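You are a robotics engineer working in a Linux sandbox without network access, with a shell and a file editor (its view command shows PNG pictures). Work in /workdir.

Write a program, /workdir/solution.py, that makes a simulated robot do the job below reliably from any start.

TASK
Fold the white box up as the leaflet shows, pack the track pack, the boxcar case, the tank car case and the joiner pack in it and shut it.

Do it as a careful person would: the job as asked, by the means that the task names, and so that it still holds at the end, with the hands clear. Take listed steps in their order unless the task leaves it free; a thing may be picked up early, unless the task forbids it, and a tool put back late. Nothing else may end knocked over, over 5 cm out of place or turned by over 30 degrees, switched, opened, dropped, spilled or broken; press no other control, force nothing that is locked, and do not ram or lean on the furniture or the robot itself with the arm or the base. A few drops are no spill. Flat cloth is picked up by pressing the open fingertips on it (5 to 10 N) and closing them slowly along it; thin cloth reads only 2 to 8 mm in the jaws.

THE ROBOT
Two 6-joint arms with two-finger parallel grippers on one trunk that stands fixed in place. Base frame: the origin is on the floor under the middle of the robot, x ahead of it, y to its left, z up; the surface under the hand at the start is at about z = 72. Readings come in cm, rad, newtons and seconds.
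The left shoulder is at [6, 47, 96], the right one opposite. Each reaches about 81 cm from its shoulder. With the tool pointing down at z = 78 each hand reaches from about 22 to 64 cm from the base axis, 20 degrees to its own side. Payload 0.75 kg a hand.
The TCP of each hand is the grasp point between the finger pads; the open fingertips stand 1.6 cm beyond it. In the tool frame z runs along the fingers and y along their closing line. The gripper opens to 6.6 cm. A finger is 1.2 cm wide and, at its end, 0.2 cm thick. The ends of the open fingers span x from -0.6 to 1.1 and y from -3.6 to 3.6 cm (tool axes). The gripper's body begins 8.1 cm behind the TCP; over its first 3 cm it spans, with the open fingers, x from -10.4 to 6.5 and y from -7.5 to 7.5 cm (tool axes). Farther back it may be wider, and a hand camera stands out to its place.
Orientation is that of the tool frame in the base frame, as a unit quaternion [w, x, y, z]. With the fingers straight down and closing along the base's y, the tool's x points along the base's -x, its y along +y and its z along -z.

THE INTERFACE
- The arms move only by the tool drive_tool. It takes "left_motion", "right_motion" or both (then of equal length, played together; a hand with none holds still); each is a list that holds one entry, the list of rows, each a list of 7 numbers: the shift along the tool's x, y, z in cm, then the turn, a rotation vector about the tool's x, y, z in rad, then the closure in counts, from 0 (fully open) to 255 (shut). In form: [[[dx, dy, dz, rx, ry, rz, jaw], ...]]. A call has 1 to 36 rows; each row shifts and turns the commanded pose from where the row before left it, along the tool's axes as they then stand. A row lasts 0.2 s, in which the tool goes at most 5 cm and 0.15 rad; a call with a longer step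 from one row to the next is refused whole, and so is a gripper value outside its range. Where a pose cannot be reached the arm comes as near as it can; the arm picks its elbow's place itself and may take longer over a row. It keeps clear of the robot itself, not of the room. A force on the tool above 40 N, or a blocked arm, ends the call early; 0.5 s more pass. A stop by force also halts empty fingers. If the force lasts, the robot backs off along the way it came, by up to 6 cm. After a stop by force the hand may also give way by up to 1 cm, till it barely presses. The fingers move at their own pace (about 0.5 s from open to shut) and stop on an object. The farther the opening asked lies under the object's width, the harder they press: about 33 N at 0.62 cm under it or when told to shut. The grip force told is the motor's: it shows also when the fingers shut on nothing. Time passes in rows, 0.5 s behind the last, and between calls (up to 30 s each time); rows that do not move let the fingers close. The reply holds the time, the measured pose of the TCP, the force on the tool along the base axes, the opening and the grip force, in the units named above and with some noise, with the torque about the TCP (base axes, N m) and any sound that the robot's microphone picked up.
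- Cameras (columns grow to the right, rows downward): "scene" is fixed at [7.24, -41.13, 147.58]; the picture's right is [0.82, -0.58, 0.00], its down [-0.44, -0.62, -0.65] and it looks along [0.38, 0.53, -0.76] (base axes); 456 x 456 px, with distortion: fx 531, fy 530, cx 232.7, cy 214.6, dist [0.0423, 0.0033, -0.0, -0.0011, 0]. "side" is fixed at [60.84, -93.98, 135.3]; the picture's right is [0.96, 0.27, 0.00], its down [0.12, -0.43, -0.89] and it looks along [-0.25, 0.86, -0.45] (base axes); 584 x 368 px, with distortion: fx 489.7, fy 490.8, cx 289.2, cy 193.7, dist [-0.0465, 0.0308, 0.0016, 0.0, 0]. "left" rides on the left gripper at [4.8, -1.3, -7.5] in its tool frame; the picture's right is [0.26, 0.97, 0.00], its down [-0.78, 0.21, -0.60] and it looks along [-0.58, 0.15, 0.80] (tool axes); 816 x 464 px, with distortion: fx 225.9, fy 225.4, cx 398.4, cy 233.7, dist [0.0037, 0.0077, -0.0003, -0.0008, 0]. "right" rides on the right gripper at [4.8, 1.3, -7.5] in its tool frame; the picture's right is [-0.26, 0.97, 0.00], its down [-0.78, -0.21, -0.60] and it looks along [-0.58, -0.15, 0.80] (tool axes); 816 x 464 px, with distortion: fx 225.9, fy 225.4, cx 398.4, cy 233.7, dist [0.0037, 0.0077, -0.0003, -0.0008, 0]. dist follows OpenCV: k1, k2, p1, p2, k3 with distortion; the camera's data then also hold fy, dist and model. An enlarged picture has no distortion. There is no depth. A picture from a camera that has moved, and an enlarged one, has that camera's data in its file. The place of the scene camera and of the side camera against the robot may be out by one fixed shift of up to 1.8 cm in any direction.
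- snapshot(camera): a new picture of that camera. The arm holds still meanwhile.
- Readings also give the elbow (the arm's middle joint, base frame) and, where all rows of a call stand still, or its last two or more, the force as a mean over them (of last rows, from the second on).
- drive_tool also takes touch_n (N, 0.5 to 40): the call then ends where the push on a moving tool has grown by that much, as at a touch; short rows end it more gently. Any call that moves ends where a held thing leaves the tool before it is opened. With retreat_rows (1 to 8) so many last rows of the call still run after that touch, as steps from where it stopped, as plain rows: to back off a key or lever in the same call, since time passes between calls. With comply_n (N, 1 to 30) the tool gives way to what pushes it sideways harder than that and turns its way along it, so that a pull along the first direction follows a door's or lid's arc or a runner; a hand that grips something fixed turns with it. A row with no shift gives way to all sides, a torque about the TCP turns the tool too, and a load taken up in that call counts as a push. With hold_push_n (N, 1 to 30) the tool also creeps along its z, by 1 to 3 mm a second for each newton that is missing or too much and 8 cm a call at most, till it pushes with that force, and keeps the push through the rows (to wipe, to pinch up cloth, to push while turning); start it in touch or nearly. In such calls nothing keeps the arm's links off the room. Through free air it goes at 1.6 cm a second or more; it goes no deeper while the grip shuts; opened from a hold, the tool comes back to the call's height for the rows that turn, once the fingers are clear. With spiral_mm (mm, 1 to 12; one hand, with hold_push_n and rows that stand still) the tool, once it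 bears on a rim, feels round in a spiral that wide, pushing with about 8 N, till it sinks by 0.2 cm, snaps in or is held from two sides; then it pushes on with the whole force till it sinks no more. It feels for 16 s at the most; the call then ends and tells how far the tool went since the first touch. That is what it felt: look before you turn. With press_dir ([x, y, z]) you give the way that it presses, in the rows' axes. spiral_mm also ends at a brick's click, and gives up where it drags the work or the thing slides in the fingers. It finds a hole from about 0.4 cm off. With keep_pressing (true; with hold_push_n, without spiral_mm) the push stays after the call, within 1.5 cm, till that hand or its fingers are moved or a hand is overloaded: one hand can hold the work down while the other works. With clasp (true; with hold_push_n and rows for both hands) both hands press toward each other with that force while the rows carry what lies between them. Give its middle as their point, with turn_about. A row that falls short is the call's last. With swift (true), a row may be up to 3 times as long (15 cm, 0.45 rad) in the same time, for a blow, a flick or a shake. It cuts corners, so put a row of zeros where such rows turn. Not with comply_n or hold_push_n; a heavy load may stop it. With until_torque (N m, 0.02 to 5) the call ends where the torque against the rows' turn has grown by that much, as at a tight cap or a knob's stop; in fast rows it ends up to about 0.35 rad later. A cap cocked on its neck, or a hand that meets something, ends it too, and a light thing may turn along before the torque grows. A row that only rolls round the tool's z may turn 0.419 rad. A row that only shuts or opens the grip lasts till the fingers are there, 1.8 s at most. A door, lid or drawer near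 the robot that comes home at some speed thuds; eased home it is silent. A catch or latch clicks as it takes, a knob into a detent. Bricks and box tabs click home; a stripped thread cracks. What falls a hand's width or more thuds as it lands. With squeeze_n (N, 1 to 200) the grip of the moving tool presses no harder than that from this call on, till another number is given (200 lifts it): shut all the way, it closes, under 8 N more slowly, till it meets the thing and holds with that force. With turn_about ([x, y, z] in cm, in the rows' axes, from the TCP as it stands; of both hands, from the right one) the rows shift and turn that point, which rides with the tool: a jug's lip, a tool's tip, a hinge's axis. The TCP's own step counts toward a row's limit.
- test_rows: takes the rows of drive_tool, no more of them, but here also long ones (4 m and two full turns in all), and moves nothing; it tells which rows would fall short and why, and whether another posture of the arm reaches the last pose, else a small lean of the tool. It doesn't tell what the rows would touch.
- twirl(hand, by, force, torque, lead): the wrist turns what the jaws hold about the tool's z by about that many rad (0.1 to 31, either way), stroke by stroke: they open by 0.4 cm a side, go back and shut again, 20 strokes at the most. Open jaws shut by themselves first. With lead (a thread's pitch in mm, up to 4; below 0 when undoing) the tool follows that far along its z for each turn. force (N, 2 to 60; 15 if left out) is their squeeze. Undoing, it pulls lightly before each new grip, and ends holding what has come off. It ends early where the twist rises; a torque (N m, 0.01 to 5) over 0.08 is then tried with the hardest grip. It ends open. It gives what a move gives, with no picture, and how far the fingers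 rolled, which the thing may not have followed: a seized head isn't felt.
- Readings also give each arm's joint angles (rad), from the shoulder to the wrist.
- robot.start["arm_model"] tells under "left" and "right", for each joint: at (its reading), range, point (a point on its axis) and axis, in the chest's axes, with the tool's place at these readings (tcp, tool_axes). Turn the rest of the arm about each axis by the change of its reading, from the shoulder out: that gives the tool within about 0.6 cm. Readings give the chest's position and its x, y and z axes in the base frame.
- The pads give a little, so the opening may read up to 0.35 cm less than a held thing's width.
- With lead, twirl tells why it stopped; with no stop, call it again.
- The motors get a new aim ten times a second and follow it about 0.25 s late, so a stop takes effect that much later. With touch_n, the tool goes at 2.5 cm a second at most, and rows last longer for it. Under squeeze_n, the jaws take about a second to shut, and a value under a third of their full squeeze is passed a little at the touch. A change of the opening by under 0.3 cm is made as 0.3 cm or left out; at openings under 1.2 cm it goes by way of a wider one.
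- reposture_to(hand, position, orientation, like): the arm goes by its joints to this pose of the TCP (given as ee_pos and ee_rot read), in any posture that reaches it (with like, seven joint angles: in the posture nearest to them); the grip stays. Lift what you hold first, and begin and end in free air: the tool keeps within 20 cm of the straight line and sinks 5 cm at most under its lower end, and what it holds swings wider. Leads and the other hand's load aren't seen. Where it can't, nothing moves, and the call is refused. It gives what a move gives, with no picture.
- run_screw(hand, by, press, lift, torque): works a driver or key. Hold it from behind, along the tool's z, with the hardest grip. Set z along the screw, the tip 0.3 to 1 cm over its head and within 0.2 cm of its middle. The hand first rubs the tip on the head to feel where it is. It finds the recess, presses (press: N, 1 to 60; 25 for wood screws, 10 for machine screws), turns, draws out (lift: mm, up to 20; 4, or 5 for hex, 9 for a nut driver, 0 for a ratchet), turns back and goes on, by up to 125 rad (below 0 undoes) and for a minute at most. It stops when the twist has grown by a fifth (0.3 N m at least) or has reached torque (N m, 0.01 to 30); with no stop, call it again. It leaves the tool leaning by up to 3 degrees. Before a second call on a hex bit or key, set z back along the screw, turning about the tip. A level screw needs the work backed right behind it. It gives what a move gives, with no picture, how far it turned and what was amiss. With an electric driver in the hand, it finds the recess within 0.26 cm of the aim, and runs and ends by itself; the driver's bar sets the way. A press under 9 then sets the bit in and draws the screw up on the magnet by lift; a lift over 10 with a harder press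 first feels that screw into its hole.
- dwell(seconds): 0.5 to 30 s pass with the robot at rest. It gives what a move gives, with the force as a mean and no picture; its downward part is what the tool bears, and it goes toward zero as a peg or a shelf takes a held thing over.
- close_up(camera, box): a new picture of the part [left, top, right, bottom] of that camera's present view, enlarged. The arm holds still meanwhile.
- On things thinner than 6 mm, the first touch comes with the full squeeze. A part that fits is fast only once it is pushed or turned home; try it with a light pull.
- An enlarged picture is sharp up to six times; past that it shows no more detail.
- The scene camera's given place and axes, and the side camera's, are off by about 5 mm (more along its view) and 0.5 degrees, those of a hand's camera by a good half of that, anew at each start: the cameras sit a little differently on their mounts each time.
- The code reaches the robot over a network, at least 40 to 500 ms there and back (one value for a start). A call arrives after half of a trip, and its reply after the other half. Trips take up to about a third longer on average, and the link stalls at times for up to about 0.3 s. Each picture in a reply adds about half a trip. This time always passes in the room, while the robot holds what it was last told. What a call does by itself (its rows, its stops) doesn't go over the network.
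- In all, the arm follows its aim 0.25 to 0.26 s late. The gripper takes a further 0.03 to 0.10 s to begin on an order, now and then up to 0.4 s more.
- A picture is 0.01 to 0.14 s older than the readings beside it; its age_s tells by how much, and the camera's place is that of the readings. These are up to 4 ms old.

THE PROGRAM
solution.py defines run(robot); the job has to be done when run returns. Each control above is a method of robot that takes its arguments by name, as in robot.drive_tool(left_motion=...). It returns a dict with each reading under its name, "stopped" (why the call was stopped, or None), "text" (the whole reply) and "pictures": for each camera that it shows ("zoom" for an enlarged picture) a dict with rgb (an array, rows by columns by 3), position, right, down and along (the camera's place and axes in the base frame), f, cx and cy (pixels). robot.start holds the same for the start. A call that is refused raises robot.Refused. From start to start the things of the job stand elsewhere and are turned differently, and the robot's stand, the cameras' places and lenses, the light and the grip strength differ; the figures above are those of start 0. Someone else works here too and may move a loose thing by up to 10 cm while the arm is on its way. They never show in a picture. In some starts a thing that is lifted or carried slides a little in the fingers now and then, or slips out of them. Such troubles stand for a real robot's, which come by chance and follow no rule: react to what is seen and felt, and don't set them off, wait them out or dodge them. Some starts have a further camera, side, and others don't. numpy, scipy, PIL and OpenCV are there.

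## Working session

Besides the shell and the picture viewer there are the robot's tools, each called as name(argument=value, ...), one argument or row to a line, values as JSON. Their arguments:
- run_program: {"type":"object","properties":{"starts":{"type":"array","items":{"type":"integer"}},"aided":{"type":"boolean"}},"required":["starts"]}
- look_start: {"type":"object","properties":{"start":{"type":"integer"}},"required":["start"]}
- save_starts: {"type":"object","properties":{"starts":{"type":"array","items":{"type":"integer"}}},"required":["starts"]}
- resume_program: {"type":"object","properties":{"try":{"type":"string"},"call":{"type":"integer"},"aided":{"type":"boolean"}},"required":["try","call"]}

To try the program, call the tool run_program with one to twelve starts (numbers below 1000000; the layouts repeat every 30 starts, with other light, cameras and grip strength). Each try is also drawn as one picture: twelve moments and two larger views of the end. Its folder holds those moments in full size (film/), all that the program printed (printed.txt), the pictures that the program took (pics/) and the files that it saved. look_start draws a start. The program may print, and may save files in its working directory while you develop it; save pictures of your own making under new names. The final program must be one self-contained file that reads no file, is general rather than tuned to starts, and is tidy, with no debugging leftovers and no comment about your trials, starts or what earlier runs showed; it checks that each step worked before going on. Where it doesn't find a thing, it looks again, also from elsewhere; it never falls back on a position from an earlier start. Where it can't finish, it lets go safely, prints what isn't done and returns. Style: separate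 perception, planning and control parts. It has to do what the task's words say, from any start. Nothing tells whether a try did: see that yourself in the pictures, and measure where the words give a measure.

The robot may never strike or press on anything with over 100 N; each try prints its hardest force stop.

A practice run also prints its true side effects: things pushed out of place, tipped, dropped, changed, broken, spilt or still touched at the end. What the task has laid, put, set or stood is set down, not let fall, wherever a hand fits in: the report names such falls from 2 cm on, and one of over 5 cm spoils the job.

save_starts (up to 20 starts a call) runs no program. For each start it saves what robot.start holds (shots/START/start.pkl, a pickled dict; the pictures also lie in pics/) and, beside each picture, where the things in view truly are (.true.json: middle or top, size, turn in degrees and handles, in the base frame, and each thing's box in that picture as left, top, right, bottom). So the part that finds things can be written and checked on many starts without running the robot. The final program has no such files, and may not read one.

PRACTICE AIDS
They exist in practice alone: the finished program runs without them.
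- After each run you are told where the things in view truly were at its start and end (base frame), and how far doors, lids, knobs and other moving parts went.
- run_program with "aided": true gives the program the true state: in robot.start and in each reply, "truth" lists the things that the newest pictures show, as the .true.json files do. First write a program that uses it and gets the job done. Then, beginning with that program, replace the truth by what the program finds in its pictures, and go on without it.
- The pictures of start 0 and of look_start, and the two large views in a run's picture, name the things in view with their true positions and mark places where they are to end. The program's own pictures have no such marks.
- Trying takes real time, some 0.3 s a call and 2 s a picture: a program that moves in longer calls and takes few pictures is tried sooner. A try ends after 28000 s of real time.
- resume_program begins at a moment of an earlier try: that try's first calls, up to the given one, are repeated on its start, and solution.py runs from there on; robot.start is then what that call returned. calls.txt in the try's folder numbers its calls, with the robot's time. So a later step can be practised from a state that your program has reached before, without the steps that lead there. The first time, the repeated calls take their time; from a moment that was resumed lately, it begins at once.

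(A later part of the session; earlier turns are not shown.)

```bash
cd /workdir; cat dev/f/b_perception.py
```

```text
# ======================================================================================================================
# Perception
# ======================================================================================================================

FINGER = np.array([(0.9, 0, 0), (-0.2, 0, 0), (0.9, 0.25, 0), (-0.2, 0.25, 0), (2.6, 0.2, -7.2), (-2.4, 0.2, -7.2),
                   (-3, 0.2, -9.5), (2.8, 3.0, -6.0), (1.8, 6, -7.2), (-2.6, 8, -9)])
PLACE = ('x', 'y', 'yaw')
FLAPS = {name: (-45 if 'ear' in name else -3, 120) for name in PANELS if name not in ('floor', 'wall top', 'inner wall')}


class Eye:
    """A hand camera, and what it has taught about its arm.

    The values: six joint offsets, the shift (3) and lean (2) of the arm's base, the shift (3) and turn (3) of the camera.
    """

    SPREAD = np.r_[np.radians([2, 2, 2, 3, 3, 3]), [0.2] * 3, np.radians([0.3] * 2), [0.3] * 3, np.radians([0.4] * 3)]

    def __init__(self, nominal, picture, p, R):
        position, axes = self.told(picture)
        self.nominal, self.mount = nominal, (R.T @ (position - p), R.T @ axes)
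        self.grey = np.full(3, 128.0)
        self.learn(0 * self.SPREAD)

    def learn(self, values):
        self.values, self.kin = values, self.nominal.skewed(values[:6], values[6:9], values[9:11])
        self.seat = self.mount[0] + values[11:14], rotation(values[14:]) @ self.mount[1]

    @staticmethod
    def told(picture):
        axes = np.stack([picture['right'], picture['down'], picture['along']], 1)
        return picture['position'] - TABLE, Rotation.from_matrix(axes).as_matrix()

    def joints(self, picture):
        """The joint angles at which a picture was taken."""
        position, axes = self.told(picture)
        R = axes @ self.mount[1].T
        return self.nominal.inverse(position - R @ self.mount[0], R)

    def camera(self, q):
        p, R = self.kin.forward(q)
        return p + R @ self.seat[0], R @ self.seat[1]


class View:
    """One picture of a hand camera: its log brightness, its warmth of colour and where the fingers hide it."""

    def __init__(self, picture, eye, width):
        self.picture, self.eye, self.q = picture, eye, eye.joints(picture)
        self.rgb = cv2.GaussianBlur(picture['rgb'].astype(np.float32), (0, 0), 0.8)
        self.light = np.log(self.rgb.mean(2) + 5)
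        self.warmth = cv2.GaussianBlur(np.log((self.rgb[..., 0] + 15) / (self.rgb[..., 2] + 15)), (0, 0), 1.0)
        self.broad = cv2.GaussianBlur(self.light, (0, 0), 2.0)
        hidden = np.zeros(self.light.shape, np.uint8)
        for side in (1, -1):
            pixels = self.project((FINGER + [0, width / 2, 0]) * [1, side, 1], eye.seat)
            cv2.fillConvexPoly(hidden, cv2.convexHull(pixels.clip(-3000, 3000).astype(np.int32)), 1)
        self.fingers = cv2.dilate(hidden, np.ones((13, 13), np.uint8)) > 0
        self.free = ~self.fingers & (cv2.erode(self.light, np.ones((3, 3), np.uint8)) > np.log(50))
        self.free[[0, -1]] = self.free[:, [0, -1]] = False
        self.shake = np.zeros(6)

    def camera(self, shake=None):
        (position, axes), shake = self.eye.camera(self.q), self.shake if shake is None else shake
        return position + shake[:3], rotation(shake[3:]) @ axes

    def project(self, points, camera):
        d, lens = (points - camera[0]) @ camera[1], self.picture
        depth = np.maximum(d[..., 2], 0.01)
        x, y = np.clip(d[..., 0] / depth, -9, 9), np.clip(d[..., 1] / depth, -9, 9)
        k1, k2, p1, p2, k3 = lens.get('dist', np.zeros(5))
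        r2 = np.minimum(x * x + y * y, 6)
        gain = 1 + r2 * (k1 + r2 * (k2 + r2 * k3))
        return np.stack([lens['cx'] + lens['f'] * (x * gain + 2 * p1 * x * y + p2 * (r2 + 2 * x * x)),
                         lens['cy'] + lens.get('fy', lens['f']) * (y * gain + p1 * (r2 + 2 * y * y) + 2 * p2 * x * y)], -1)

    @staticmethod
    def pick(image, pixels):
        """The image's values at the nearest pixels."""
        height, width = image.shape[:2]
        return image[(pixels[..., 1] + 0.5).clip(0, height - 1).astype(int), (pixels[..., 0] + 0.5).clip(0, width - 1).astype(int)]

    @staticmethod
    def blend(image, pixels):
        """The image's values between pixels, for a two-dimensional array of them."""
        if not pixels.size:
            return np.zeros(pixels.shape[:2])
        return cv2.remap(image, pixels.astype(np.float32), None, cv2.INTER_LINEAR, borderMode=cv2.BORDER_REPLICATE)


def border_samples(spacing=0.6):
    """Points along every panel's border: the panel's number, the point and the way out of the panel."""
    samples = []
    for number, (_, _, _, outline) in enumerate(PANELS.values()):
        corners = np.c_[outline, np.zeros(len(outline))]
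        sense = np.sign(np.cross(corners, np.roll(corners, -1, 0))[:, 2].sum())
        for a, b in zip(corners, np.roll(corners, -1, 0)):
            count = int(np.linalg.norm(b - a) / spacing)
            samples += [(number, a + (b - a) * (i + 0.5) / count, sense * cross(unit(b - a), Z)) for i in range(count)]
    return [np.array(column) for column in zip(*samples)]


def panel_map():
    """The flat blank as a raster of panel numbers, 20 cells to the cm, with its origin in the middle."""
    cells = np.full((1600, 1600), 255, np.uint8)
    for number, (_, _, _, outline) in enumerate(PANELS.values()):
        cv2.fillPoly(cells, [np.round(np.array(outline) * 20 + 800).astype(np.int32)], number)
    return cells


BORDER_PANEL, BORDER_POINT, BORDER_OUT = border_samples()
PANEL_MAP = panel_map()
RIM = View.pick(PANEL_MAP, (BORDER_POINT + 0.9 * BORDER_OUT)[:, :2] * 20 + 800) == 255


def frames(box):
    return [np.array(column) for column in zip(*map(box.frame, PANELS))]


def cast(box, origin, points):
    """For each panel and each ray from `origin` through a point: how far beyond that point they meet, or inf."""
    R, t = frames(box)
    start, end = np.einsum('ki,kij->kj', origin - t, R)[:, None], (points - t[:, None]) @ R
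    share = start[..., 2] / (start[..., 2] - end[..., 2] + 1e-9)
    met = View.pick(PANEL_MAP, (start + share[..., None] * (end - start))[..., :2] * 20 + 800)
    hit = (met == np.arange(len(PANELS))[:, None]) & (share > 0)
    return np.where(hit, (share - 1) * np.linalg.norm(points - origin, axis=1), np.inf)


def border(box, local=BORDER_POINT, panel=BORDER_PANEL):
    R, t = frames(box)
    return t[panel] + np.einsum('nij,nj->ni', R[panel], local)


def family(names):
    """Which points of the border belong to these panels or to those that hang on them."""
    members = set(names)
    for name, (parent, *_) in PANELS.items():
        members |= {name} if parent in members else set()
    return np.array([name in members for name in PANELS])[BORDER_PANEL]


def buried(box):
    """Which points of the border lie inside the doubled front wall or under the shut lid."""
    names = [name for name in ('right front ear', 'left front ear') if min(box[name], box['wall top']) > 60]
    if box['back wall'] + box['lid'] > 170:
        names += ['right back ear', 'left back ear', 'right lid wing', 'left lid wing', 'lid flap']
    return family(names)


class Edges:
    """The points of the box's borders that should show as edges in a view.

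    A cut edge that is turned to the camera shows as a thin brown line (`cut`). Other edges show as steps: `sign` is 1
    where the card should be lighter than what lies beyond it, -1 where darker and 0 where that is open. Hollow creases
    show too softly to be of use. Distances across an edge count in grains: a pixel from afar, a millimetre from near.
    """

    def __init__(self, box, view, anywhere=False):
        camera, (R, t) = view.camera(), frames(box)
        face = np.sign(((camera[0] - t) * R[..., 2]).sum(1))
        normals, out = R[..., 2] * face[:, None], np.einsum('nij,nj->ni', R[BORDER_PANEL], BORDER_OUT)
        normal, sight = normals[BORDER_PANEL], camera[0] - border(box)
        distance = np.linalg.norm(sight, axis=1)
        sight, along = sight / distance[:, None], np.cross(out, normal)
        facing, cut = (normal * sight).sum(1), RIM & ((out * sight).sum(1) > 0.3) & (np.abs(normal[:, 2]) < 0.9)
        local = BORDER_POINT + HALF_CARD * (np.where(RIM, 0.6 * ~cut, 1) * face[BORDER_PANEL])[:, None] * Z
        local += HALF_CARD * ~RIM[:, None] * BORDER_OUT
        points, outward = border(box, local), np.cross(sight, along)
        outward *= np.sign((outward * out).sum(1, keepdims=True)) / np.linalg.norm(outward, axis=1, keepdims=True)
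        shown = (anywhere | view.pick(view.free, view.project(points, camera))) & ~buried(box)
        index = np.flatnonzero(shown & ((facing > 0.12) | cut))
        behind = cast(box, camera[0], (points + 0.3 * outward)[index])
        beyond, gap = normals[behind.argmin(0)], behind.min(0, initial=np.inf)
        hollow = (gap < 1.5) & ((beyond * out[index]).sum(1) < 0.5)
        keep = (cast(box, camera[0], (points - 0.1 * outward)[index]).min(0, initial=np.inf) > -0.5) & (gap > -0.5)
        keep &= cut[index] | np.isinf(gap) | ~hollow & ((normal[index] * beyond).sum(1) < cosd(30))
        step = (normal[index, 2] - np.where(np.isinf(gap), 0.1, beyond[:, 2]))[keep]
        self.view, self.index, self.sign = view, index[keep], np.sign(step) * (np.abs(step) > 0.45)
        self.local, self.out, self.cut, points = (a[self.index] for a in (local, outward, cut, points))
        self.pixels = view.project(points, camera)
        self.along = view.project(points + 0.2 * along[self.index], camera) - self.pixels
        length = np.linalg.norm(self.along, axis=1) + 1e-9
        across = self.along[:, ::-1] * [1, -1] / length[:, None]
        ahead = ((view.project(points + 0.05 * self.out, camera) - self.pixels) * across).sum(1)
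        self.across, self.weight = across * np.where(ahead < 0, -1, 1)[:, None], np.minimum(0.75 * length, 1)
        self.grain = np.hypot(0.8, 0.07 * view.picture['f'] / distance[self.index])

    def points(self, box):
        return border(box, self.local, BORDER_PANEL[self.index])

    def strength(self, offsets):
        """How much like its edge the picture looks at these offsets (half a grain apart) from each point."""
        lines = self.pixels[:, None] + offsets[:, None] * (self.across * self.grain[:, None])[:, None]
        light, warmth = (sum(self.view.blend(image, lines + k * self.along[:, None]) for k in (-1, 0, 1)) / 3
                         for image in (self.view.light, self.view.warmth))
        free, pale = self.view.pick(self.view.free, lines), light - 1.5 * warmth
        drop = (light + 0.5 * warmth)[:, 2:-6] - (light + 0.5 * warmth)[:, 6:-2]
        step = np.where(self.sign[:, None] == 0, 0.6 * np.abs(drop), self.sign[:, None] * drop)
        line = np.minimum(pale[:, :-8], pale[:, 8:]) - pale[:, 4:-4]
        return np.where(self.cut[:, None], 1.5 * line.clip(0) + 0.3 * np.abs(drop), step) * (free[:, 2:-6] & free[:, 6:-2])

    def match(self, reach):
        """Looks up to `reach` grains to either side of each point for the edge."""
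        offsets = np.arange(-reach - 3, reach + 3.1, 0.5)
        strength, offsets = self.strength(offsets), offsets[4:-4]
        peaks = (strength[:, 1:-1] >= strength[:, :-2]) & (strength[:, 1:-1] > strength[:, 2:])
        merit = np.minimum(strength[:, 1:-1], 0.3) * peaks / (1 + (offsets[1:-1] / reach) ** 2)
        rows, best = np.arange(len(strength)), merit.argmax(1) + 1
        a, b, c = (strength[rows, best + k] for k in (-1, 0, 1))
        self.merit, self.offset = merit.max(1), offsets[best] + 0.25 * (a - c) / np.minimum(a - 2 * b + c, -1e-6)
        self.found = self.merit > 0.05
        self.agreeing = self.found & (np.abs(self.offset) < 1.6)
        return self

    def offsets(self, box, camera):
        """By how many grains the points move across their edges with another box or camera."""
        return ((self.view.project(self.points(box), camera) - self.pixels) * self.across).sum(1) / self.grain

    def errors(self, box, camera):
        return ((self.offsets(box, camera) - self.offset) * np.sqrt(self.weight))[self.found]

    def support(self):
        return (self.weight * (np.minimum(self.merit / 0.12, 1) - 0.4)).sum()

    def convincing(self):
        return self.agreeing.sum() > 25 and self.agreeing.mean() > 0.55


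def descend(errors, start, prior, spread, scale, rounds=3):
    """Robust least squares: makes the errors (pixels) small, with the values held to `prior` by their `spread`."""
    x = np.array(start, float)
    e = errors(x)
    J = np.stack([(errors(x + d) - e) * 1000 for d in np.diag(spread) / 1000], 1)
    away = begin = (x - prior) / spread
    for _ in range(2 * rounds):
        weights = 0.3 / (1 + ((e + J @ (away - begin)) / scale) ** 2)
        away = np.linalg.solve(J.T * weights @ J + np.eye(len(x)), J.T * weights @ (J @ begin - e))
    return prior + away * spread


def flat_outline():
    return BORDER_POINT[RIM][::2], BORDER_OUT[RIM][::2]


def placed(points, places):
    """Points of the box's frame at each of many places."""
    c, s = cosd(places[:, 2:]), sind(places[:, 2:])
    return np.stack([places[:, :1] + c * points[:, 0] - s * points[:, 1], places[:, 1:2] + s * points[:, 0] + c * points[:, 1],
                     points[:, 2] + 0 * c], -1).astype(np.float32)


def contrast(view, image, inner, outer, places, height=0.0):
    """For each place, by how much the image is higher at the inner points than at the outer ones (1 each at most).

    Round the top of a thing with a height, an outer point is taken at its foot wherever its side shows.
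    """
    camera, image, scores = [part.astype(np.float32) for part in view.camera()], np.where(view.free, image, np.nan), []
    for some in np.array_split(places, len(places) // 1000 + 1):
        inside, outside = placed(inner, some), placed(outer, some)
        if height:
            outside[..., 2] -= height * (((outside - inside) * (camera[0] - outside)).sum(-1) > 0)
        a, b = (view.pick(image, view.project(points, camera)) for points in (inside, outside))
        scores.append(np.nansum(np.clip(a - b, -1, 1), 1))
    return np.concatenate(scores)


def around(place, span, size):
    return place + grid(*(np.arange(-a, a + b / 2, b) for a, b in zip(span, size)))


def align(box, view):
    """The edges that match once the view has been shifted and turned to fit the box."""
    for reach in (12, 9, 6, 4, 3, 3):
        edges = Edges(box, view).match(reach)
        view.shake = descend(lambda x: edges.errors(box, view.camera(x)), view.shake, np.zeros(6),
                             np.r_[1, 1, 1, 0.06, 0.06, 0.06], reach / 4)
    edges = Edges(box, view).match(3)
    view.shake = np.zeros(6)
    return edges


def find_blank(views):
    """The flat blank's rough place, and its edges as matched in each view."""
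    axes = np.arange(22, 64, 1.5), np.arange(-10, 52, 1.5), np.arange(-60, 61, 4.0)
    places, (points, out) = grid(*axes), flat_outline()
    scores = [contrast(view, view.broad / 0.3, points - out, points + out, places) for view in views]
    cubes = [score.reshape([len(axis) for axis in axes]) for score in scores]
    best = places[sum(ndimage.maximum_filter(cube, (7, 7, 5)) + ndimage.maximum_filter(cube, 3) for cube in cubes).argmax()]
    near = (np.abs(places - best) <= [7.5, 7.5, 12]).all(1)
    return Box(*best), [align(Box(*places[near][score[near].argmax()]), view) for view, score in zip(views, scores)]


def relocate(box, views, loose):
    """The box at the place, anywhere near its last one, where its settled panels stand out best from the table."""
    places, scores = around(box.place, (13.5, 13.5, 45), (1.5, 1.5, 5)), 0
    for view in views:
        edges = Edges(box, view, anywhere=True)
        use = (edges.sign > 0) & ~family(loose)[edges.index]
        points, out = box.local(edges.points(box))[use][::2], (edges.out @ box.R)[use][::2]
        scores = scores + contrast(view, view.broad / 0.3, points - 1.2 * out, points + 1.2 * out, places)
    return box.moved(places[scores.argmax()])


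def locate(box, views, loose):
    """The box at the place, close to its last one, that fits the edges of its settled panels best."""
    changes, offsets = around(0, (2.4, 2.4, 7), (0.2, 0.2, 0.7)).astype(np.float32), np.arange(-42, 42.1, 0.5)
    scores = -1.5 * np.linalg.norm(changes * [1, 1, 0.3], axis=1)
    for view in views:
        edges = Edges(box, view)
        use = np.flatnonzero(~family(loose)[edges.index])
        if len(use):
            slopes = [edges.offsets(box.moved(box.place + 0.1 * d), view.camera()) * 10 for d in np.eye(3)]
            merit = ndimage.uniform_filter1d(ndimage.maximum_filter1d((edges.strength(offsets) / 0.15).clip(0, 1), 5), 3)
            merit = (merit - merit.mean(1, keepdims=True)) * edges.weight[:, None]
            for k in use:
                scores += merit[k].take((changes @ [2 * slope[k] for slope in slopes] + 80.5).astype(int), mode='clip')
    return box.moved(box.place + changes[scores.argmax()])


def refine(box, views, spreads, reaches):
    """Fits the box's place and some creases (a dict of name to leeway) to the edges near where they are expected."""
    keys = [*PLACE, *spreads]
    spread = np.r_[0.5, 0.5, 2, list(spreads.values()), np.tile([0.0015] * 3, len(views))]
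    x = prior = np.r_[[box[key] for key in keys], np.zeros(3 * len(views))]

    def errors(x):
        shape, shakes = box.but(dict(zip(keys, x))), x[len(keys):].reshape(-1, 3)
        return np.concatenate([m.errors(shape, m.view.camera(np.r_[0, 0, 0, shake])) for m, shake in zip(matches, shakes)])

    for reach in reaches:
        matches = [Edges(box, view).match(reach) for view in views]
        x = descend(errors, x, prior, spread, reach / 4)
        box = box.but(dict(zip(keys, x)))
    return box


def support(box, views, reach):
    return sum(Edges(box, view).match(reach).support() for view in views)


def scan(box, views, ranges):
    """The box with these creases at the angles, within their ranges, that the views bear out best."""
    size, reach = (3.0, 2.5) if len(ranges) == 1 else (5.0, 6)
    tries = grid(*(np.arange(low, high + 1, size) for low, high in ranges.values()))
    scores, shapes = np.array([support(box.but(dict(zip(ranges, angles))), views, reach) for angles in tries]), []
    for _ in range(3):
        best = tries[scores.argmax()]
        scores[np.abs(tries - best).max(1) < 1.5 * size] = -np.inf
        shapes.append(refine(box.but(dict(zip(ranges, best))), views, dict.fromkeys(ranges, 6), (reach + 1, 3)))
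    return max(shapes, key=lambda shape: support(shape, views, 2))


class Evidence:
    """How far some views bear out a box."""

    def __init__(self, box, views):
        matches = [Edges(box, view).match(2) for view in views]
        self.index, weight, sign, cut, out, self.agreeing = (
            np.concatenate([getattr(edges, key) for edges in matches])
            for key in ('index', 'weight', 'sign', 'cut', 'out', 'agreeing'))
        self.weight = weight * np.where(cut | (sign > 0), 1, 0.3)
        self.direction = np.abs(out @ box.R[:, :2]).argmax(1)

    def tally(self, part):
        return self.weight[part] @ self.agreeing[part], self.weight[part].sum()

    def of(self, name):
        """How much is found of the borders that move with a crease, and how much of them is expected to show."""
        return self.tally(family([name])[self.index])

    def confirms(self, name):
        found, expected = self.of(name)
        return found > 0.4 * expected + 1.5

    def denies(self, name):
        found, expected = self.of(name)
        return found < 0.35 * expected - 2

    def share(self):
        """The share of the expected edges that are found: along u or along v, whichever is less."""
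        return min((found + 1) / (expected + 4) for found, expected in (self.tally(self.direction == k) for k in (0, 1)))


def track(box, views, groups, wide=False):
    """Finds the box again. Each of the groups is a dict of creases that may have moved, with their ranges.

    Any other panel that is not where it was is looked for as well.
    """
    loose = [name for ranges in groups for name in ranges]
    if wide:
        box = relocate(box, views, loose)
    box = locate(box, views, loose)
    for ranges in groups + groups[:-1]:
        box = scan(box, views, ranges)
    leeway = {**{name: 2 for name in FLAPS if abs(box[name]) > 5}, **dict.fromkeys(loose, 6)}
    box = refine(box, views, leeway, (4, 3))
    evidence = Evidence(box, views)
    for name in filter(evidence.denies, FLAPS):
        shape = scan(box, views, {name: FLAPS[name]})
        if Evidence(shape, views).confirms(name) and support(shape, views, 2) > support(box, views, 2) + 6:
            box = shape
    return refine(box, views, leeway, (2,))


def likeness(box, view):
    """The share of the box's edges that one view shows where they are expected, give or take a few millimetres."""
    fit = refine(box, [view], {}, (6, 3))
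    return Evidence(fit, [view]).share() * (np.abs((fit.place - box.place) * [1, 1, 0.3]).max() < 0.7)


def calibrate(box, matches, eyes, scales):
    """Fits the flat blank's place and both eyes' values to the matched edges."""
    def adopt(x):
        for eye, values in zip(eyes, np.split(x[3:], len(eyes))):
            eye.learn(values)
        return Box(*x[:3])

    def errors(x):
        blank = adopt(x)
        return np.concatenate([edges.errors(blank, edges.view.camera()) for edges in matches])

    x = np.r_[box.place, np.ravel([eye.values for eye in eyes])]
    for scale in scales:
        x = descend(errors, x, np.r_[box.place, 0 * x[3:]], np.r_[10, 10, 20, np.tile(Eye.SPREAD, len(eyes))], scale)
    return adopt(x)


def balance(eye, box, views):
    """Learns the table's colour in this eye, from around the flat blank."""
    points, out = flat_outline()
    ring, colours = placed(points + 2 * out, box.place[None])[0], []
    for view in views:
        if view.eye is eye:
            pixels = view.project(ring, view.camera())
            colours.append(view.pick(view.rgb, pixels)[view.pick(view.free, pixels)])
    eye.grey = np.median(np.concatenate(colours), 0)


def top_view(view, image, cells):
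    """The image at these points of the room, nan where they are hidden or seen too flatly."""
    camera = view.camera()
    pixels = view.project(cells, camera)
    seen = view.pick(view.free, pixels) & (np.linalg.norm(cells - camera[0], axis=-1) < 3 * camera[0][2])
    return np.where(seen, view.pick(image, pixels), np.nan)


def consensus(maps):
    """The mean of what several views tell, and near zero where few of them do."""
    return np.nansum(maps, 0) / (np.isfinite(maps).sum(0) + 1)


class Slab:
    """A block that lies flat: its length, width and height, its colour (hue, leeway, strength) and where it rests."""

    def __init__(self, size, colour=None, place=(0, 0, 0), base=0.0, clearness=0.0):
        self.size, self.colour, self.clearness = np.array(size, float), colour, clearness
        self.place, self.base, self.top = np.array(place, float), base, base + size[2]

    def at(self, place, base, clearness=0.0):
        return Slab(self.size, self.colour, place, base, clearness)

    def outside(self, points):
        """How far points lie outside the block, seen from above."""
        return (np.abs(Box(*self.place).local(points)[..., :2]) - self.size[:2] / 2).max(-1)

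    def rim(self, grown=0.0):
        """Points round the top's border, moved outward by `grown`, in the block's own frame."""
        a, b = self.size[:2] / 2
        along, across = (np.linspace(-1, 1, int(4 * n) if n < 6 else 24) * (n - 0.3) for n in (a, b))
        return np.r_[grid(along, [-b - grown, b + grown], [self.top]), grid([-a - grown, a + grown], across, [self.top])]

    def outline(self):
        return placed(self.rim(), self.place[None])[0]

    def tint(self, view):
        """How much each pixel of a view has the block's colour."""
        hue, leeway, strength = self.colour
        red, green, blue = np.moveaxis(np.minimum(view.rgb / view.eye.grey, 245 / view.eye.grey.max()), 2, 0)
        colour = (red - (green + blue) / 2 + 0.866j * (green - blue)) * np.exp(-1j * np.radians(hue))
        gate = np.clip(3 - 3 * np.abs(np.angle(colour, deg=True)) / leeway, 0, 1)
        return (np.clip(1.5 * np.abs(colour) / strength - 0.5, 0, 1) * gate).astype(np.float32)

    def find(self, views, base, near=None):
        """The block where the views show it, resting at height `base`, with how clearly they do (0 to 1)."""
        slab, tints = self.at(self.place, base), [self.tint(view) for view in views]
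        if near is None:
            xs, ys = np.arange(12, 80, 0.5), np.arange(-50, 60, 0.5)
            cells = grid(xs, ys, [slab.top]).reshape(len(xs), len(ys), 3)
            mass = consensus([top_view(view, tint, cells) for view, tint in zip(views, tints)])
            near = cells.reshape(-1, 3)[ndimage.gaussian_filter(mass, self.size[0] / 2).argmax()] * [1, 1, 0]

        def scores(places, band):
            inner, outer = slab.rim(-band), slab.rim(band)
            each = [contrast(view, tint, inner, outer, places, self.size[2]) for view, tint in zip(views, tints)]
            return np.array(each) / len(inner)

        coarse = self.size[0] / 25 + 0.2
        places = around(near, (6 * coarse, 6 * coarse, 90), (coarse, coarse, 7.5))
        places = around(places[scores(places, coarse).sum(0).argmax()], (coarse, coarse, 6), (0.1, 0.1, 1))
        each = scores(places, 0.2)
        total = each.sum(0)
        best = total >= total.max() - 0.01 * abs(total.max())
        return self.at(places[best].mean(0), base, each[:, total.argmax()].max())


PACKS = {'track pack': Slab((11.5, 3.2, 1.8), (54, 17, 0.55)),
         'boxcar case': Slab((7.8, 3.8, 2.1), (2, 21, 0.35)),
         'tank car case': Slab((7.8, 3.8, 2.1), (130, 65, 0.15)),
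         'joiner pack': Slab((5.2, 3.6, 2.0), (220, 45, 0.25))}
BOARD = Slab((28.0, 15.0, 0.6), (30, 13, 0.4))


def find_pack(name, views, rests, near=None):
    """A pack on whichever of `rests` it lies, or else on the table."""
    place = PACKS[name].find(views, 0.3, near).place
    base = max([0] + [rest.top for rest in rests if rest.outside(place * [1, 1, 0]) < 0])
    return PACKS[name].find(views, base, place)


def find_leaflet(views, box):
    """The middle and the yaw of the leaflet's foot, which lies beyond the blank."""
    foot = grid([0], np.linspace(-21, 21, 29), [0])
    place, span, size = np.array([box['x'] + 28, 20, 0]), (18, 34, 24), (1, 2, 3)
    for band in (1.2, 0.8):
        places = around(place, span, size)
        scores = sum(contrast(view, view.broad / 0.25, foot + band * (0.3 * X + Z), foot - band * X, places) for view in views)
        place, span, size = places[scores.argmax()], size, (0.25, 0.5, 0.5)
    return place


def find_table(views, box):
    """The x of the table's near edge and the y of the wall at its left end."""
    xs, ys = np.arange(8, 60, 0.25), np.arange(-20, 100, 0.5)
    cells = grid(xs, ys, [0]).reshape(len(xs), len(ys), 3)
    card = ndimage.binary_dilation(View.pick(PANEL_MAP, box.local(cells)[..., :2] * 20 + 800) < 255, iterations=6)
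    light, warmth = (np.where(card, np.nan, [top_view(view, getattr(view, name), cells) for view in views])
                     for name in ('light', 'warmth'))
    step = np.abs(light[:, 3:] - light[:, :-3]) + 2 * np.abs(warmth[:, 3:] - warmth[:, :-3])
    across = consensus(np.minimum(step, 0.1))[:, ys < 60].mean(1)
    across -= ndimage.median_filter(across, 17)
    edge = xs[np.argmax(across * (xs[:-3] < box['x']))] + 0.4
    groove = np.minimum(light[..., 8:], light[..., :-8]) - light[..., 4:-4]
    along = consensus(np.clip(groove, -0.1, 0.1))[xs > edge].mean(0)
    return edge, ys[4:-4][np.argmax(along * (ys[4:-4] > box['y'] + 25))]
```

```bash
cd /workdir; cat tools/ed.py; cat tools/simpack.py; cat tools/lay3.py; wc tools/sim.py; cat dev/hook.py dev/hy.py; cat dev/s70.py
```

```text
A,B,C,D,E=['/workdir/dev/f/'+x for x in 'a_geometry.py b_perception.py c_planning.py d_control.py e_job.py'.split()]
def sub(f,a,b,n=1):
    s=open(f).read(); assert s.count(a)>=1,(f,a); open(f,'w').write(s.replace(a,b) if n==0 else s.replace(a,b,n))
"""mock from the packing on (true calibration)"""
import sys; sys.argv,args=sys.argv[:1],sys.argv[1:]
src=open('/workdir/tools/sim.py').read().split("if __name__==")[0]; exec(compile(src,'sim','exec'))
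V='-v' in args
for n in map(int,[a for a in args if a!='-v']):
    m=Sim(n); j=Dry(m); t0=time.time(); print('LAYOUT',n,flush=True)
    for a in j.arms: a.eye.learn(m.eyes[a.name].values); a.eye.grey=np.full(3,150.); a.sync(); j.samples[a]=a.look()
    j.room=copy.deepcopy(m.room); j.lookouts={a:Lookouts(a,j.room) for a in j.arms}; j.views=[1]
    box=m.box.but({**{k:90 for k in PANELS if 'side' in k or 'ear' in k or k in('front wall','wall top','inner wall')},'right lid wing':99,'left lid wing':99,'lid flap':50})
    j.box=m.box=box.moved(j.room.site(box,[j.ways.scoops(),*j.ways.loading()],j.ways.movers(box),(setattr(j,'box',box.moved((35,30,0))),[j.grasps(k) for k in PACKS])[1])).but({'back wall':37,'lid':8})
    if V: print('   box',j.box.place)
    try: print(j.achieve('fill',j.fill),'shut %.1f'%j.room.standing([j.ways.shuts()],j.box),j.box.place.round(),{k[0][:2]+k[1][:3]:v for k,v in j.tries.items()},'robot %.0f cpu %.0f'%(m.r['t'],time.time()-t0),flush=True)
    except SystemExit: sheet(m.shots)
    except Exception: traceback.print_exc(limit=-1)
"""feasibility of one place for shutting and all four puts"""
import sys; sys.argv,args=sys.argv[:1],sys.argv[1:]
src=open('/workdir/tools/sim.py').read().split("if __name__==")[0]; exec(compile(src,'sim','exec'))
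np.set_printoptions(precision=1,suppress=True,linewidth=200)
P=grid(np.arange(27,50,1.0),np.arange(0,30,0.5),np.arange(-30,36,5.0))
for n in map(int,args):
    m=Sim(n); j=Dry(m); room=m.room; bare=copy.copy(room); bare.slabs={'board':room.slabs['board']}
    box=m.box.but({**{k:90 for k in PANELS if 'side' in k or 'ear' in k or k in('front wall','wall top','inner wall')},'right lid wing':99,'left lid wing':99,'lid flap':50,'back wall':37,'lid':8})
    sp=room.space(box,P); Q=P[sp>0]; sp=sp[sp>0]; sh=bare.best(j.ways.shuts(),box,Q); Q,sp,sh=Q[sh>0],sp[sh>0],sh[sh>0]
    sh2=room.best(j.ways.shuts(),box,Q); sc=room.best(j.ways.scoops(),box,Q); s0=bare.best(j.ways.shuts()[:1],box,Q)
    put=np.array([room.best([w for w in j.ways.stows(k,room.slabs[k],PLAN[k][:2]) if not w.roll and not w.half],box,Q) for k in PACKS]).min(0)
    out=[]
    for lab,r in ('all',np.min([sp,sh2,put,sc],0)),('bare',np.min([sp,sh,put],0)),('bare+scoop',np.min([sp,sh,put,sc],0)),('tilt0',np.min([sp,s0,put],0)):
        out.append('%s %.1f %s'%(lab,r.max(),Q[r.argmax()]))
    print(n,*out,flush=True)
  179   658 12750 tools/sim.py
import pickle, time
np.set_printoptions(precision=2,suppress=True,linewidth=200)
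LOG=[]; TRUTH={}; SEEN={}
def note(r):
    SEEN.clear(); SEEN.update({t['name'].replace('white box ',''):t for t in r.get('truth') or []}); TRUTH.update(SEEN)
_call=Rig.call
def logged(self,name,**k):
    r=_call(self,name,**k); note(r)
    LOG.append(dict(name=name,args=k,reply={a:b for a,b in r.items() if a!='pictures'},pics={c:{**{a:b for a,b in p.items() if a!='rgb'},'png':cv2.imencode('.jpg',p['rgb'],[1,97,cv2.IMWRITE_JPEG_SAMPLING_FACTOR,cv2.IMWRITE_JPEG_SAMPLING_FACTOR_444])[1]} for c,p in r.get('pictures',{}).items()},tag=TAG[0]))
    return r
TAG=[None]
Rig.call=logged
def save(robot,**more):
    st=dict(robot.start); st['pictures']={c:{a:b for a,b in p.items() if a!='rgb'} for c,p in st.get('pictures',{}).items()}
    pickle.dump(dict(start=st,log=LOG,**more),open('log.pkl','wb'))
def true_box():
    t=TRUTH['white box']; return Box(*t['centre'][:2],t['yaw'],{k:v['now'] for k,v in TRUTH.items() if 'now' in v})


import traceback
AID=False; DIAG=open('diag.txt','w'); OBS=[]; APP=[]; STATES=[]; SPOTS=[]; FRESH=set()
_note=note
def note(r): _note(r); FRESH.update(SEEN)
def short(k): return k if k in PLACE else ''.join(w[0] for w in k.split())
_likeness=likeness
def likeness(box,view):
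    r=_likeness(box,view)
    if r<0.4: print('#%d likeness %.2f'%(len(LOG),r),file=DIAG,flush=True)
    return r
class Hybrid(Job):
    gauge=None
    def say(s,*a): print('#%d t%.0f'%(len(LOG),s.rig.reply['t']),*a,file=DIAG,flush=True)
    def state(s):
        r=s.room
        return copy.deepcopy(dict(n=len(LOG),box=s.box.state,gauge=s.gauge,doubts=s.doubts,clicks=s.rig.clicks,room=(r.edge,r.wall,r.leaflet.place,{k:(v.place,v.base) for k,v in r.slabs.items()}),
            arms={a.name:dict(mount=a.eye.mount,values=a.eye.values,grey=a.eye.grey,**{k:v for k,v in vars(a).items() if k not in('rig','nominal','eye')}) for a in s.arms}))
    def to_cal(s,x,y,yaw):
        t,c=s.gauge; return np.r_[Box(*c).at(*Box(*t).local(np.array([x,y,0.])))[:2],yaw+c[2]-t[2]]
    def truth(s,names=()):
        if not TRUTH: return None
        for name in names:
            if name not in FRESH:
                c=s.scene; d=true_box().on(name,*PANELS[name][1])+TABLE-c['position']; z=d@c['along']; H,W=c['rgb'].shape[:2]
                u=np.clip(c['cx']+c['f']*(d@c['right'])/z,30,W-30); v=np.clip(c['cy']+c['f']*(d@c['down'])/z,30,H-30)
                s.rig.call('close_up',camera='scene',box=[int(x) for x in(u-30,v-30,u+30,v+30)])
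        b=true_box(); return b.moved(s.to_cal(*b.place))
    def survey(s):
        s.scene=s.rig.robot.start['pictures']['scene']; super().survey(); r=s.room
        if TRUTH: s.gauge=true_box().place,s.box.place
        s.say('survey',s.box.place,s.gauge and s.gauge[0],'edge %.1f wall %.1f'%(r.edge,r.wall),r.leaflet.place,{k[:4]:v.place.round(1).tolist() for k,v in r.slabs.items()})
    def observe(s,arm):
        groups=s.doubts; names=[n for g in groups for n in g]; FRESH.clear(); n0=len(LOG); before=s.state(); err=None; t0=time.process_time()
        try: super().observe(arm)
        except Trouble as e: err=e
        n1=len(LOG); T=s.truth(names); OBS.append(dict(before,n1=n1,arm=arm.name,groups=groups,got=None if err else s.box.state,true=T and T.state,fresh=set(FRESH),tilt=T and TRUTH['white box']['tilt']))
        pics=sum(e['name']=='snapshot' for e in LOG[n0:n1])
        if T is None:
            s.say('obs',len(OBS)-1,arm.name[0],pics,'FAIL '+str(err) if err else '',' '.join('%s %.1f'%(short(k),s.box[k]) for k in[*PLACE,*names]))
            if err: raise err
            return
        d={k:s.box[k]-T[k] for k in[*PLACE,*names]}; bad=err or max(abs(d['x']),abs(d['y']),abs(d['yaw'])/4,*[abs(d[k])/14 for k in names])>0.5
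        drift={short(k):(round(T[k]),round(s.box[k])) for k in FRESH if k in PANELS and k not in names and abs(T[k]-s.box[k])>4}
        s.say('obs',len(OBS)-1,arm.name[0],pics,'cpu%.0f'%(time.process_time()-t0),'FAIL '+str(err) if err else 'BAD' if bad else '',' '.join('%s %.1f(%+.1f)'%(short(k),T[k],d[k]) for k in d),drift or '','tilt %s'%TRUTH['white box']['tilt'] if TRUTH['white box']['tilt'] else '')
        if err: raise err
    def approach(s,arm,goal):
        FRESH.clear(); before=s.state(); k=len(OBS)
        try: super().approach(arm,goal)
        finally:
            n1=[i for i in range(before['n'],len(LOG)) if LOG[i]['name']=='snapshot']; T=s.truth()
            if len(OBS)>k: s.say('app looked again')
            if n1: APP.append(dict(before,n1=n1[0]+1,true=T and T.state))
    def spot(s,name,views,near=None):
        ok=super().spot(name,views,near); t=TRUTH.get(name.replace('board','packing board')); got=s.room.slabs.get(name); d=''
        if s.gauge and t and got:
            d=got.place-s.to_cal(*t['centre'][:2],t['yaw']); d[2]=(d[2]+90)%180-90; d='err %s z %s tilt %s'%(d.round(1),t['foot_top_z'],t['tilt'])
        if s.views:
            SPOTS.append(dict(s.state(),name=name,count=len(views),near=near,true=t))
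            s.say('spot',name[:5],'' if ok else 'UNSEEN',len(views),*(['%.2f'%got.clearness,got.base,'TIPPED' if got.size[2]>3 else '',s.box.local(got.place*[1,1,0])[:2].round(1) if got.base==FLOOR else got.place.round(1)] if got else []),d)
        return ok
    def look_afresh(s): s.say('afresh'); super().look_afresh()
    def shift(s,place): s.say('shift',s.box.place,place); super().shift(place)
    def lift_edge(s,way):
        r=super().lift_edge(way); s.say('lift',short(way.name),way.arm.name[0],way.along,way.flip,r); return r
    def latch(s,way,box): super().latch(way,box); s.say('latch',s.rig.clicks)
    def carry(s,way,end): s.say('carry' if end.base==FLOOR else 'RELAY',way.name,way.arm.name,way.lean,way.roll,'%.1f'%way.limit,*(('%.1f'%s.room.fitness(way,s.box),way.spot) if end.base==FLOOR else (end.place,end.base))); super().carry(way,end)
    def rake(s,way,end): s.say('RAKE',way.name,way.arm.name,way.pack.place,end.place); super().rake(way,end)
    def abut(s,way): s.say('abut',way.arm.name,way.edge,way.along,way.tilt,way.flip,way.pose()['p']); super().abut(way)
    def tuck_in(s,way,box): s.say('tuck tilt',way.tilt,'%.1f'%s.room.fitness(way,box)); super().tuck_in(way,box)
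    def achieve(s,name,step):
        def g():
            if s.room: STATES.append(dict(s.state(),step=name))
            TAG[0]=name; s.say('==',name,s.attempt or '')
            try: step()
            except (Trouble,ValueError) as e: s.say('TROUBLE',repr(e),[x.name+':%d'%x.lineno for x in traceback.extract_tb(e.__traceback__)[1:] if x.name not in('g','play','send','go')]); raise
        return super().achieve(name,g)
def run(robot):
    note(robot.start); job=Hybrid(robot)
    try:
        undone=job.work(); print('undone',undone); job.say('END',undone)
    except Exception: traceback.print_exc(limit=-3,file=DIAG); DIAG.flush(); print('CRASH')
    finally: save(robot,obs=OBS,app=APP,states=STATES,spots=SPOTS)
_agenda=Hybrid.agenda
def short_agenda(s):
    a=_agenda(s); return {**{k:a[k] for k in list(a)[:2]},'arr':lambda: s.arrange(s.ways.straddles('right side'),wishes=[s.ways.straddles('left side')])}
Hybrid.agenda=short_agenda
```

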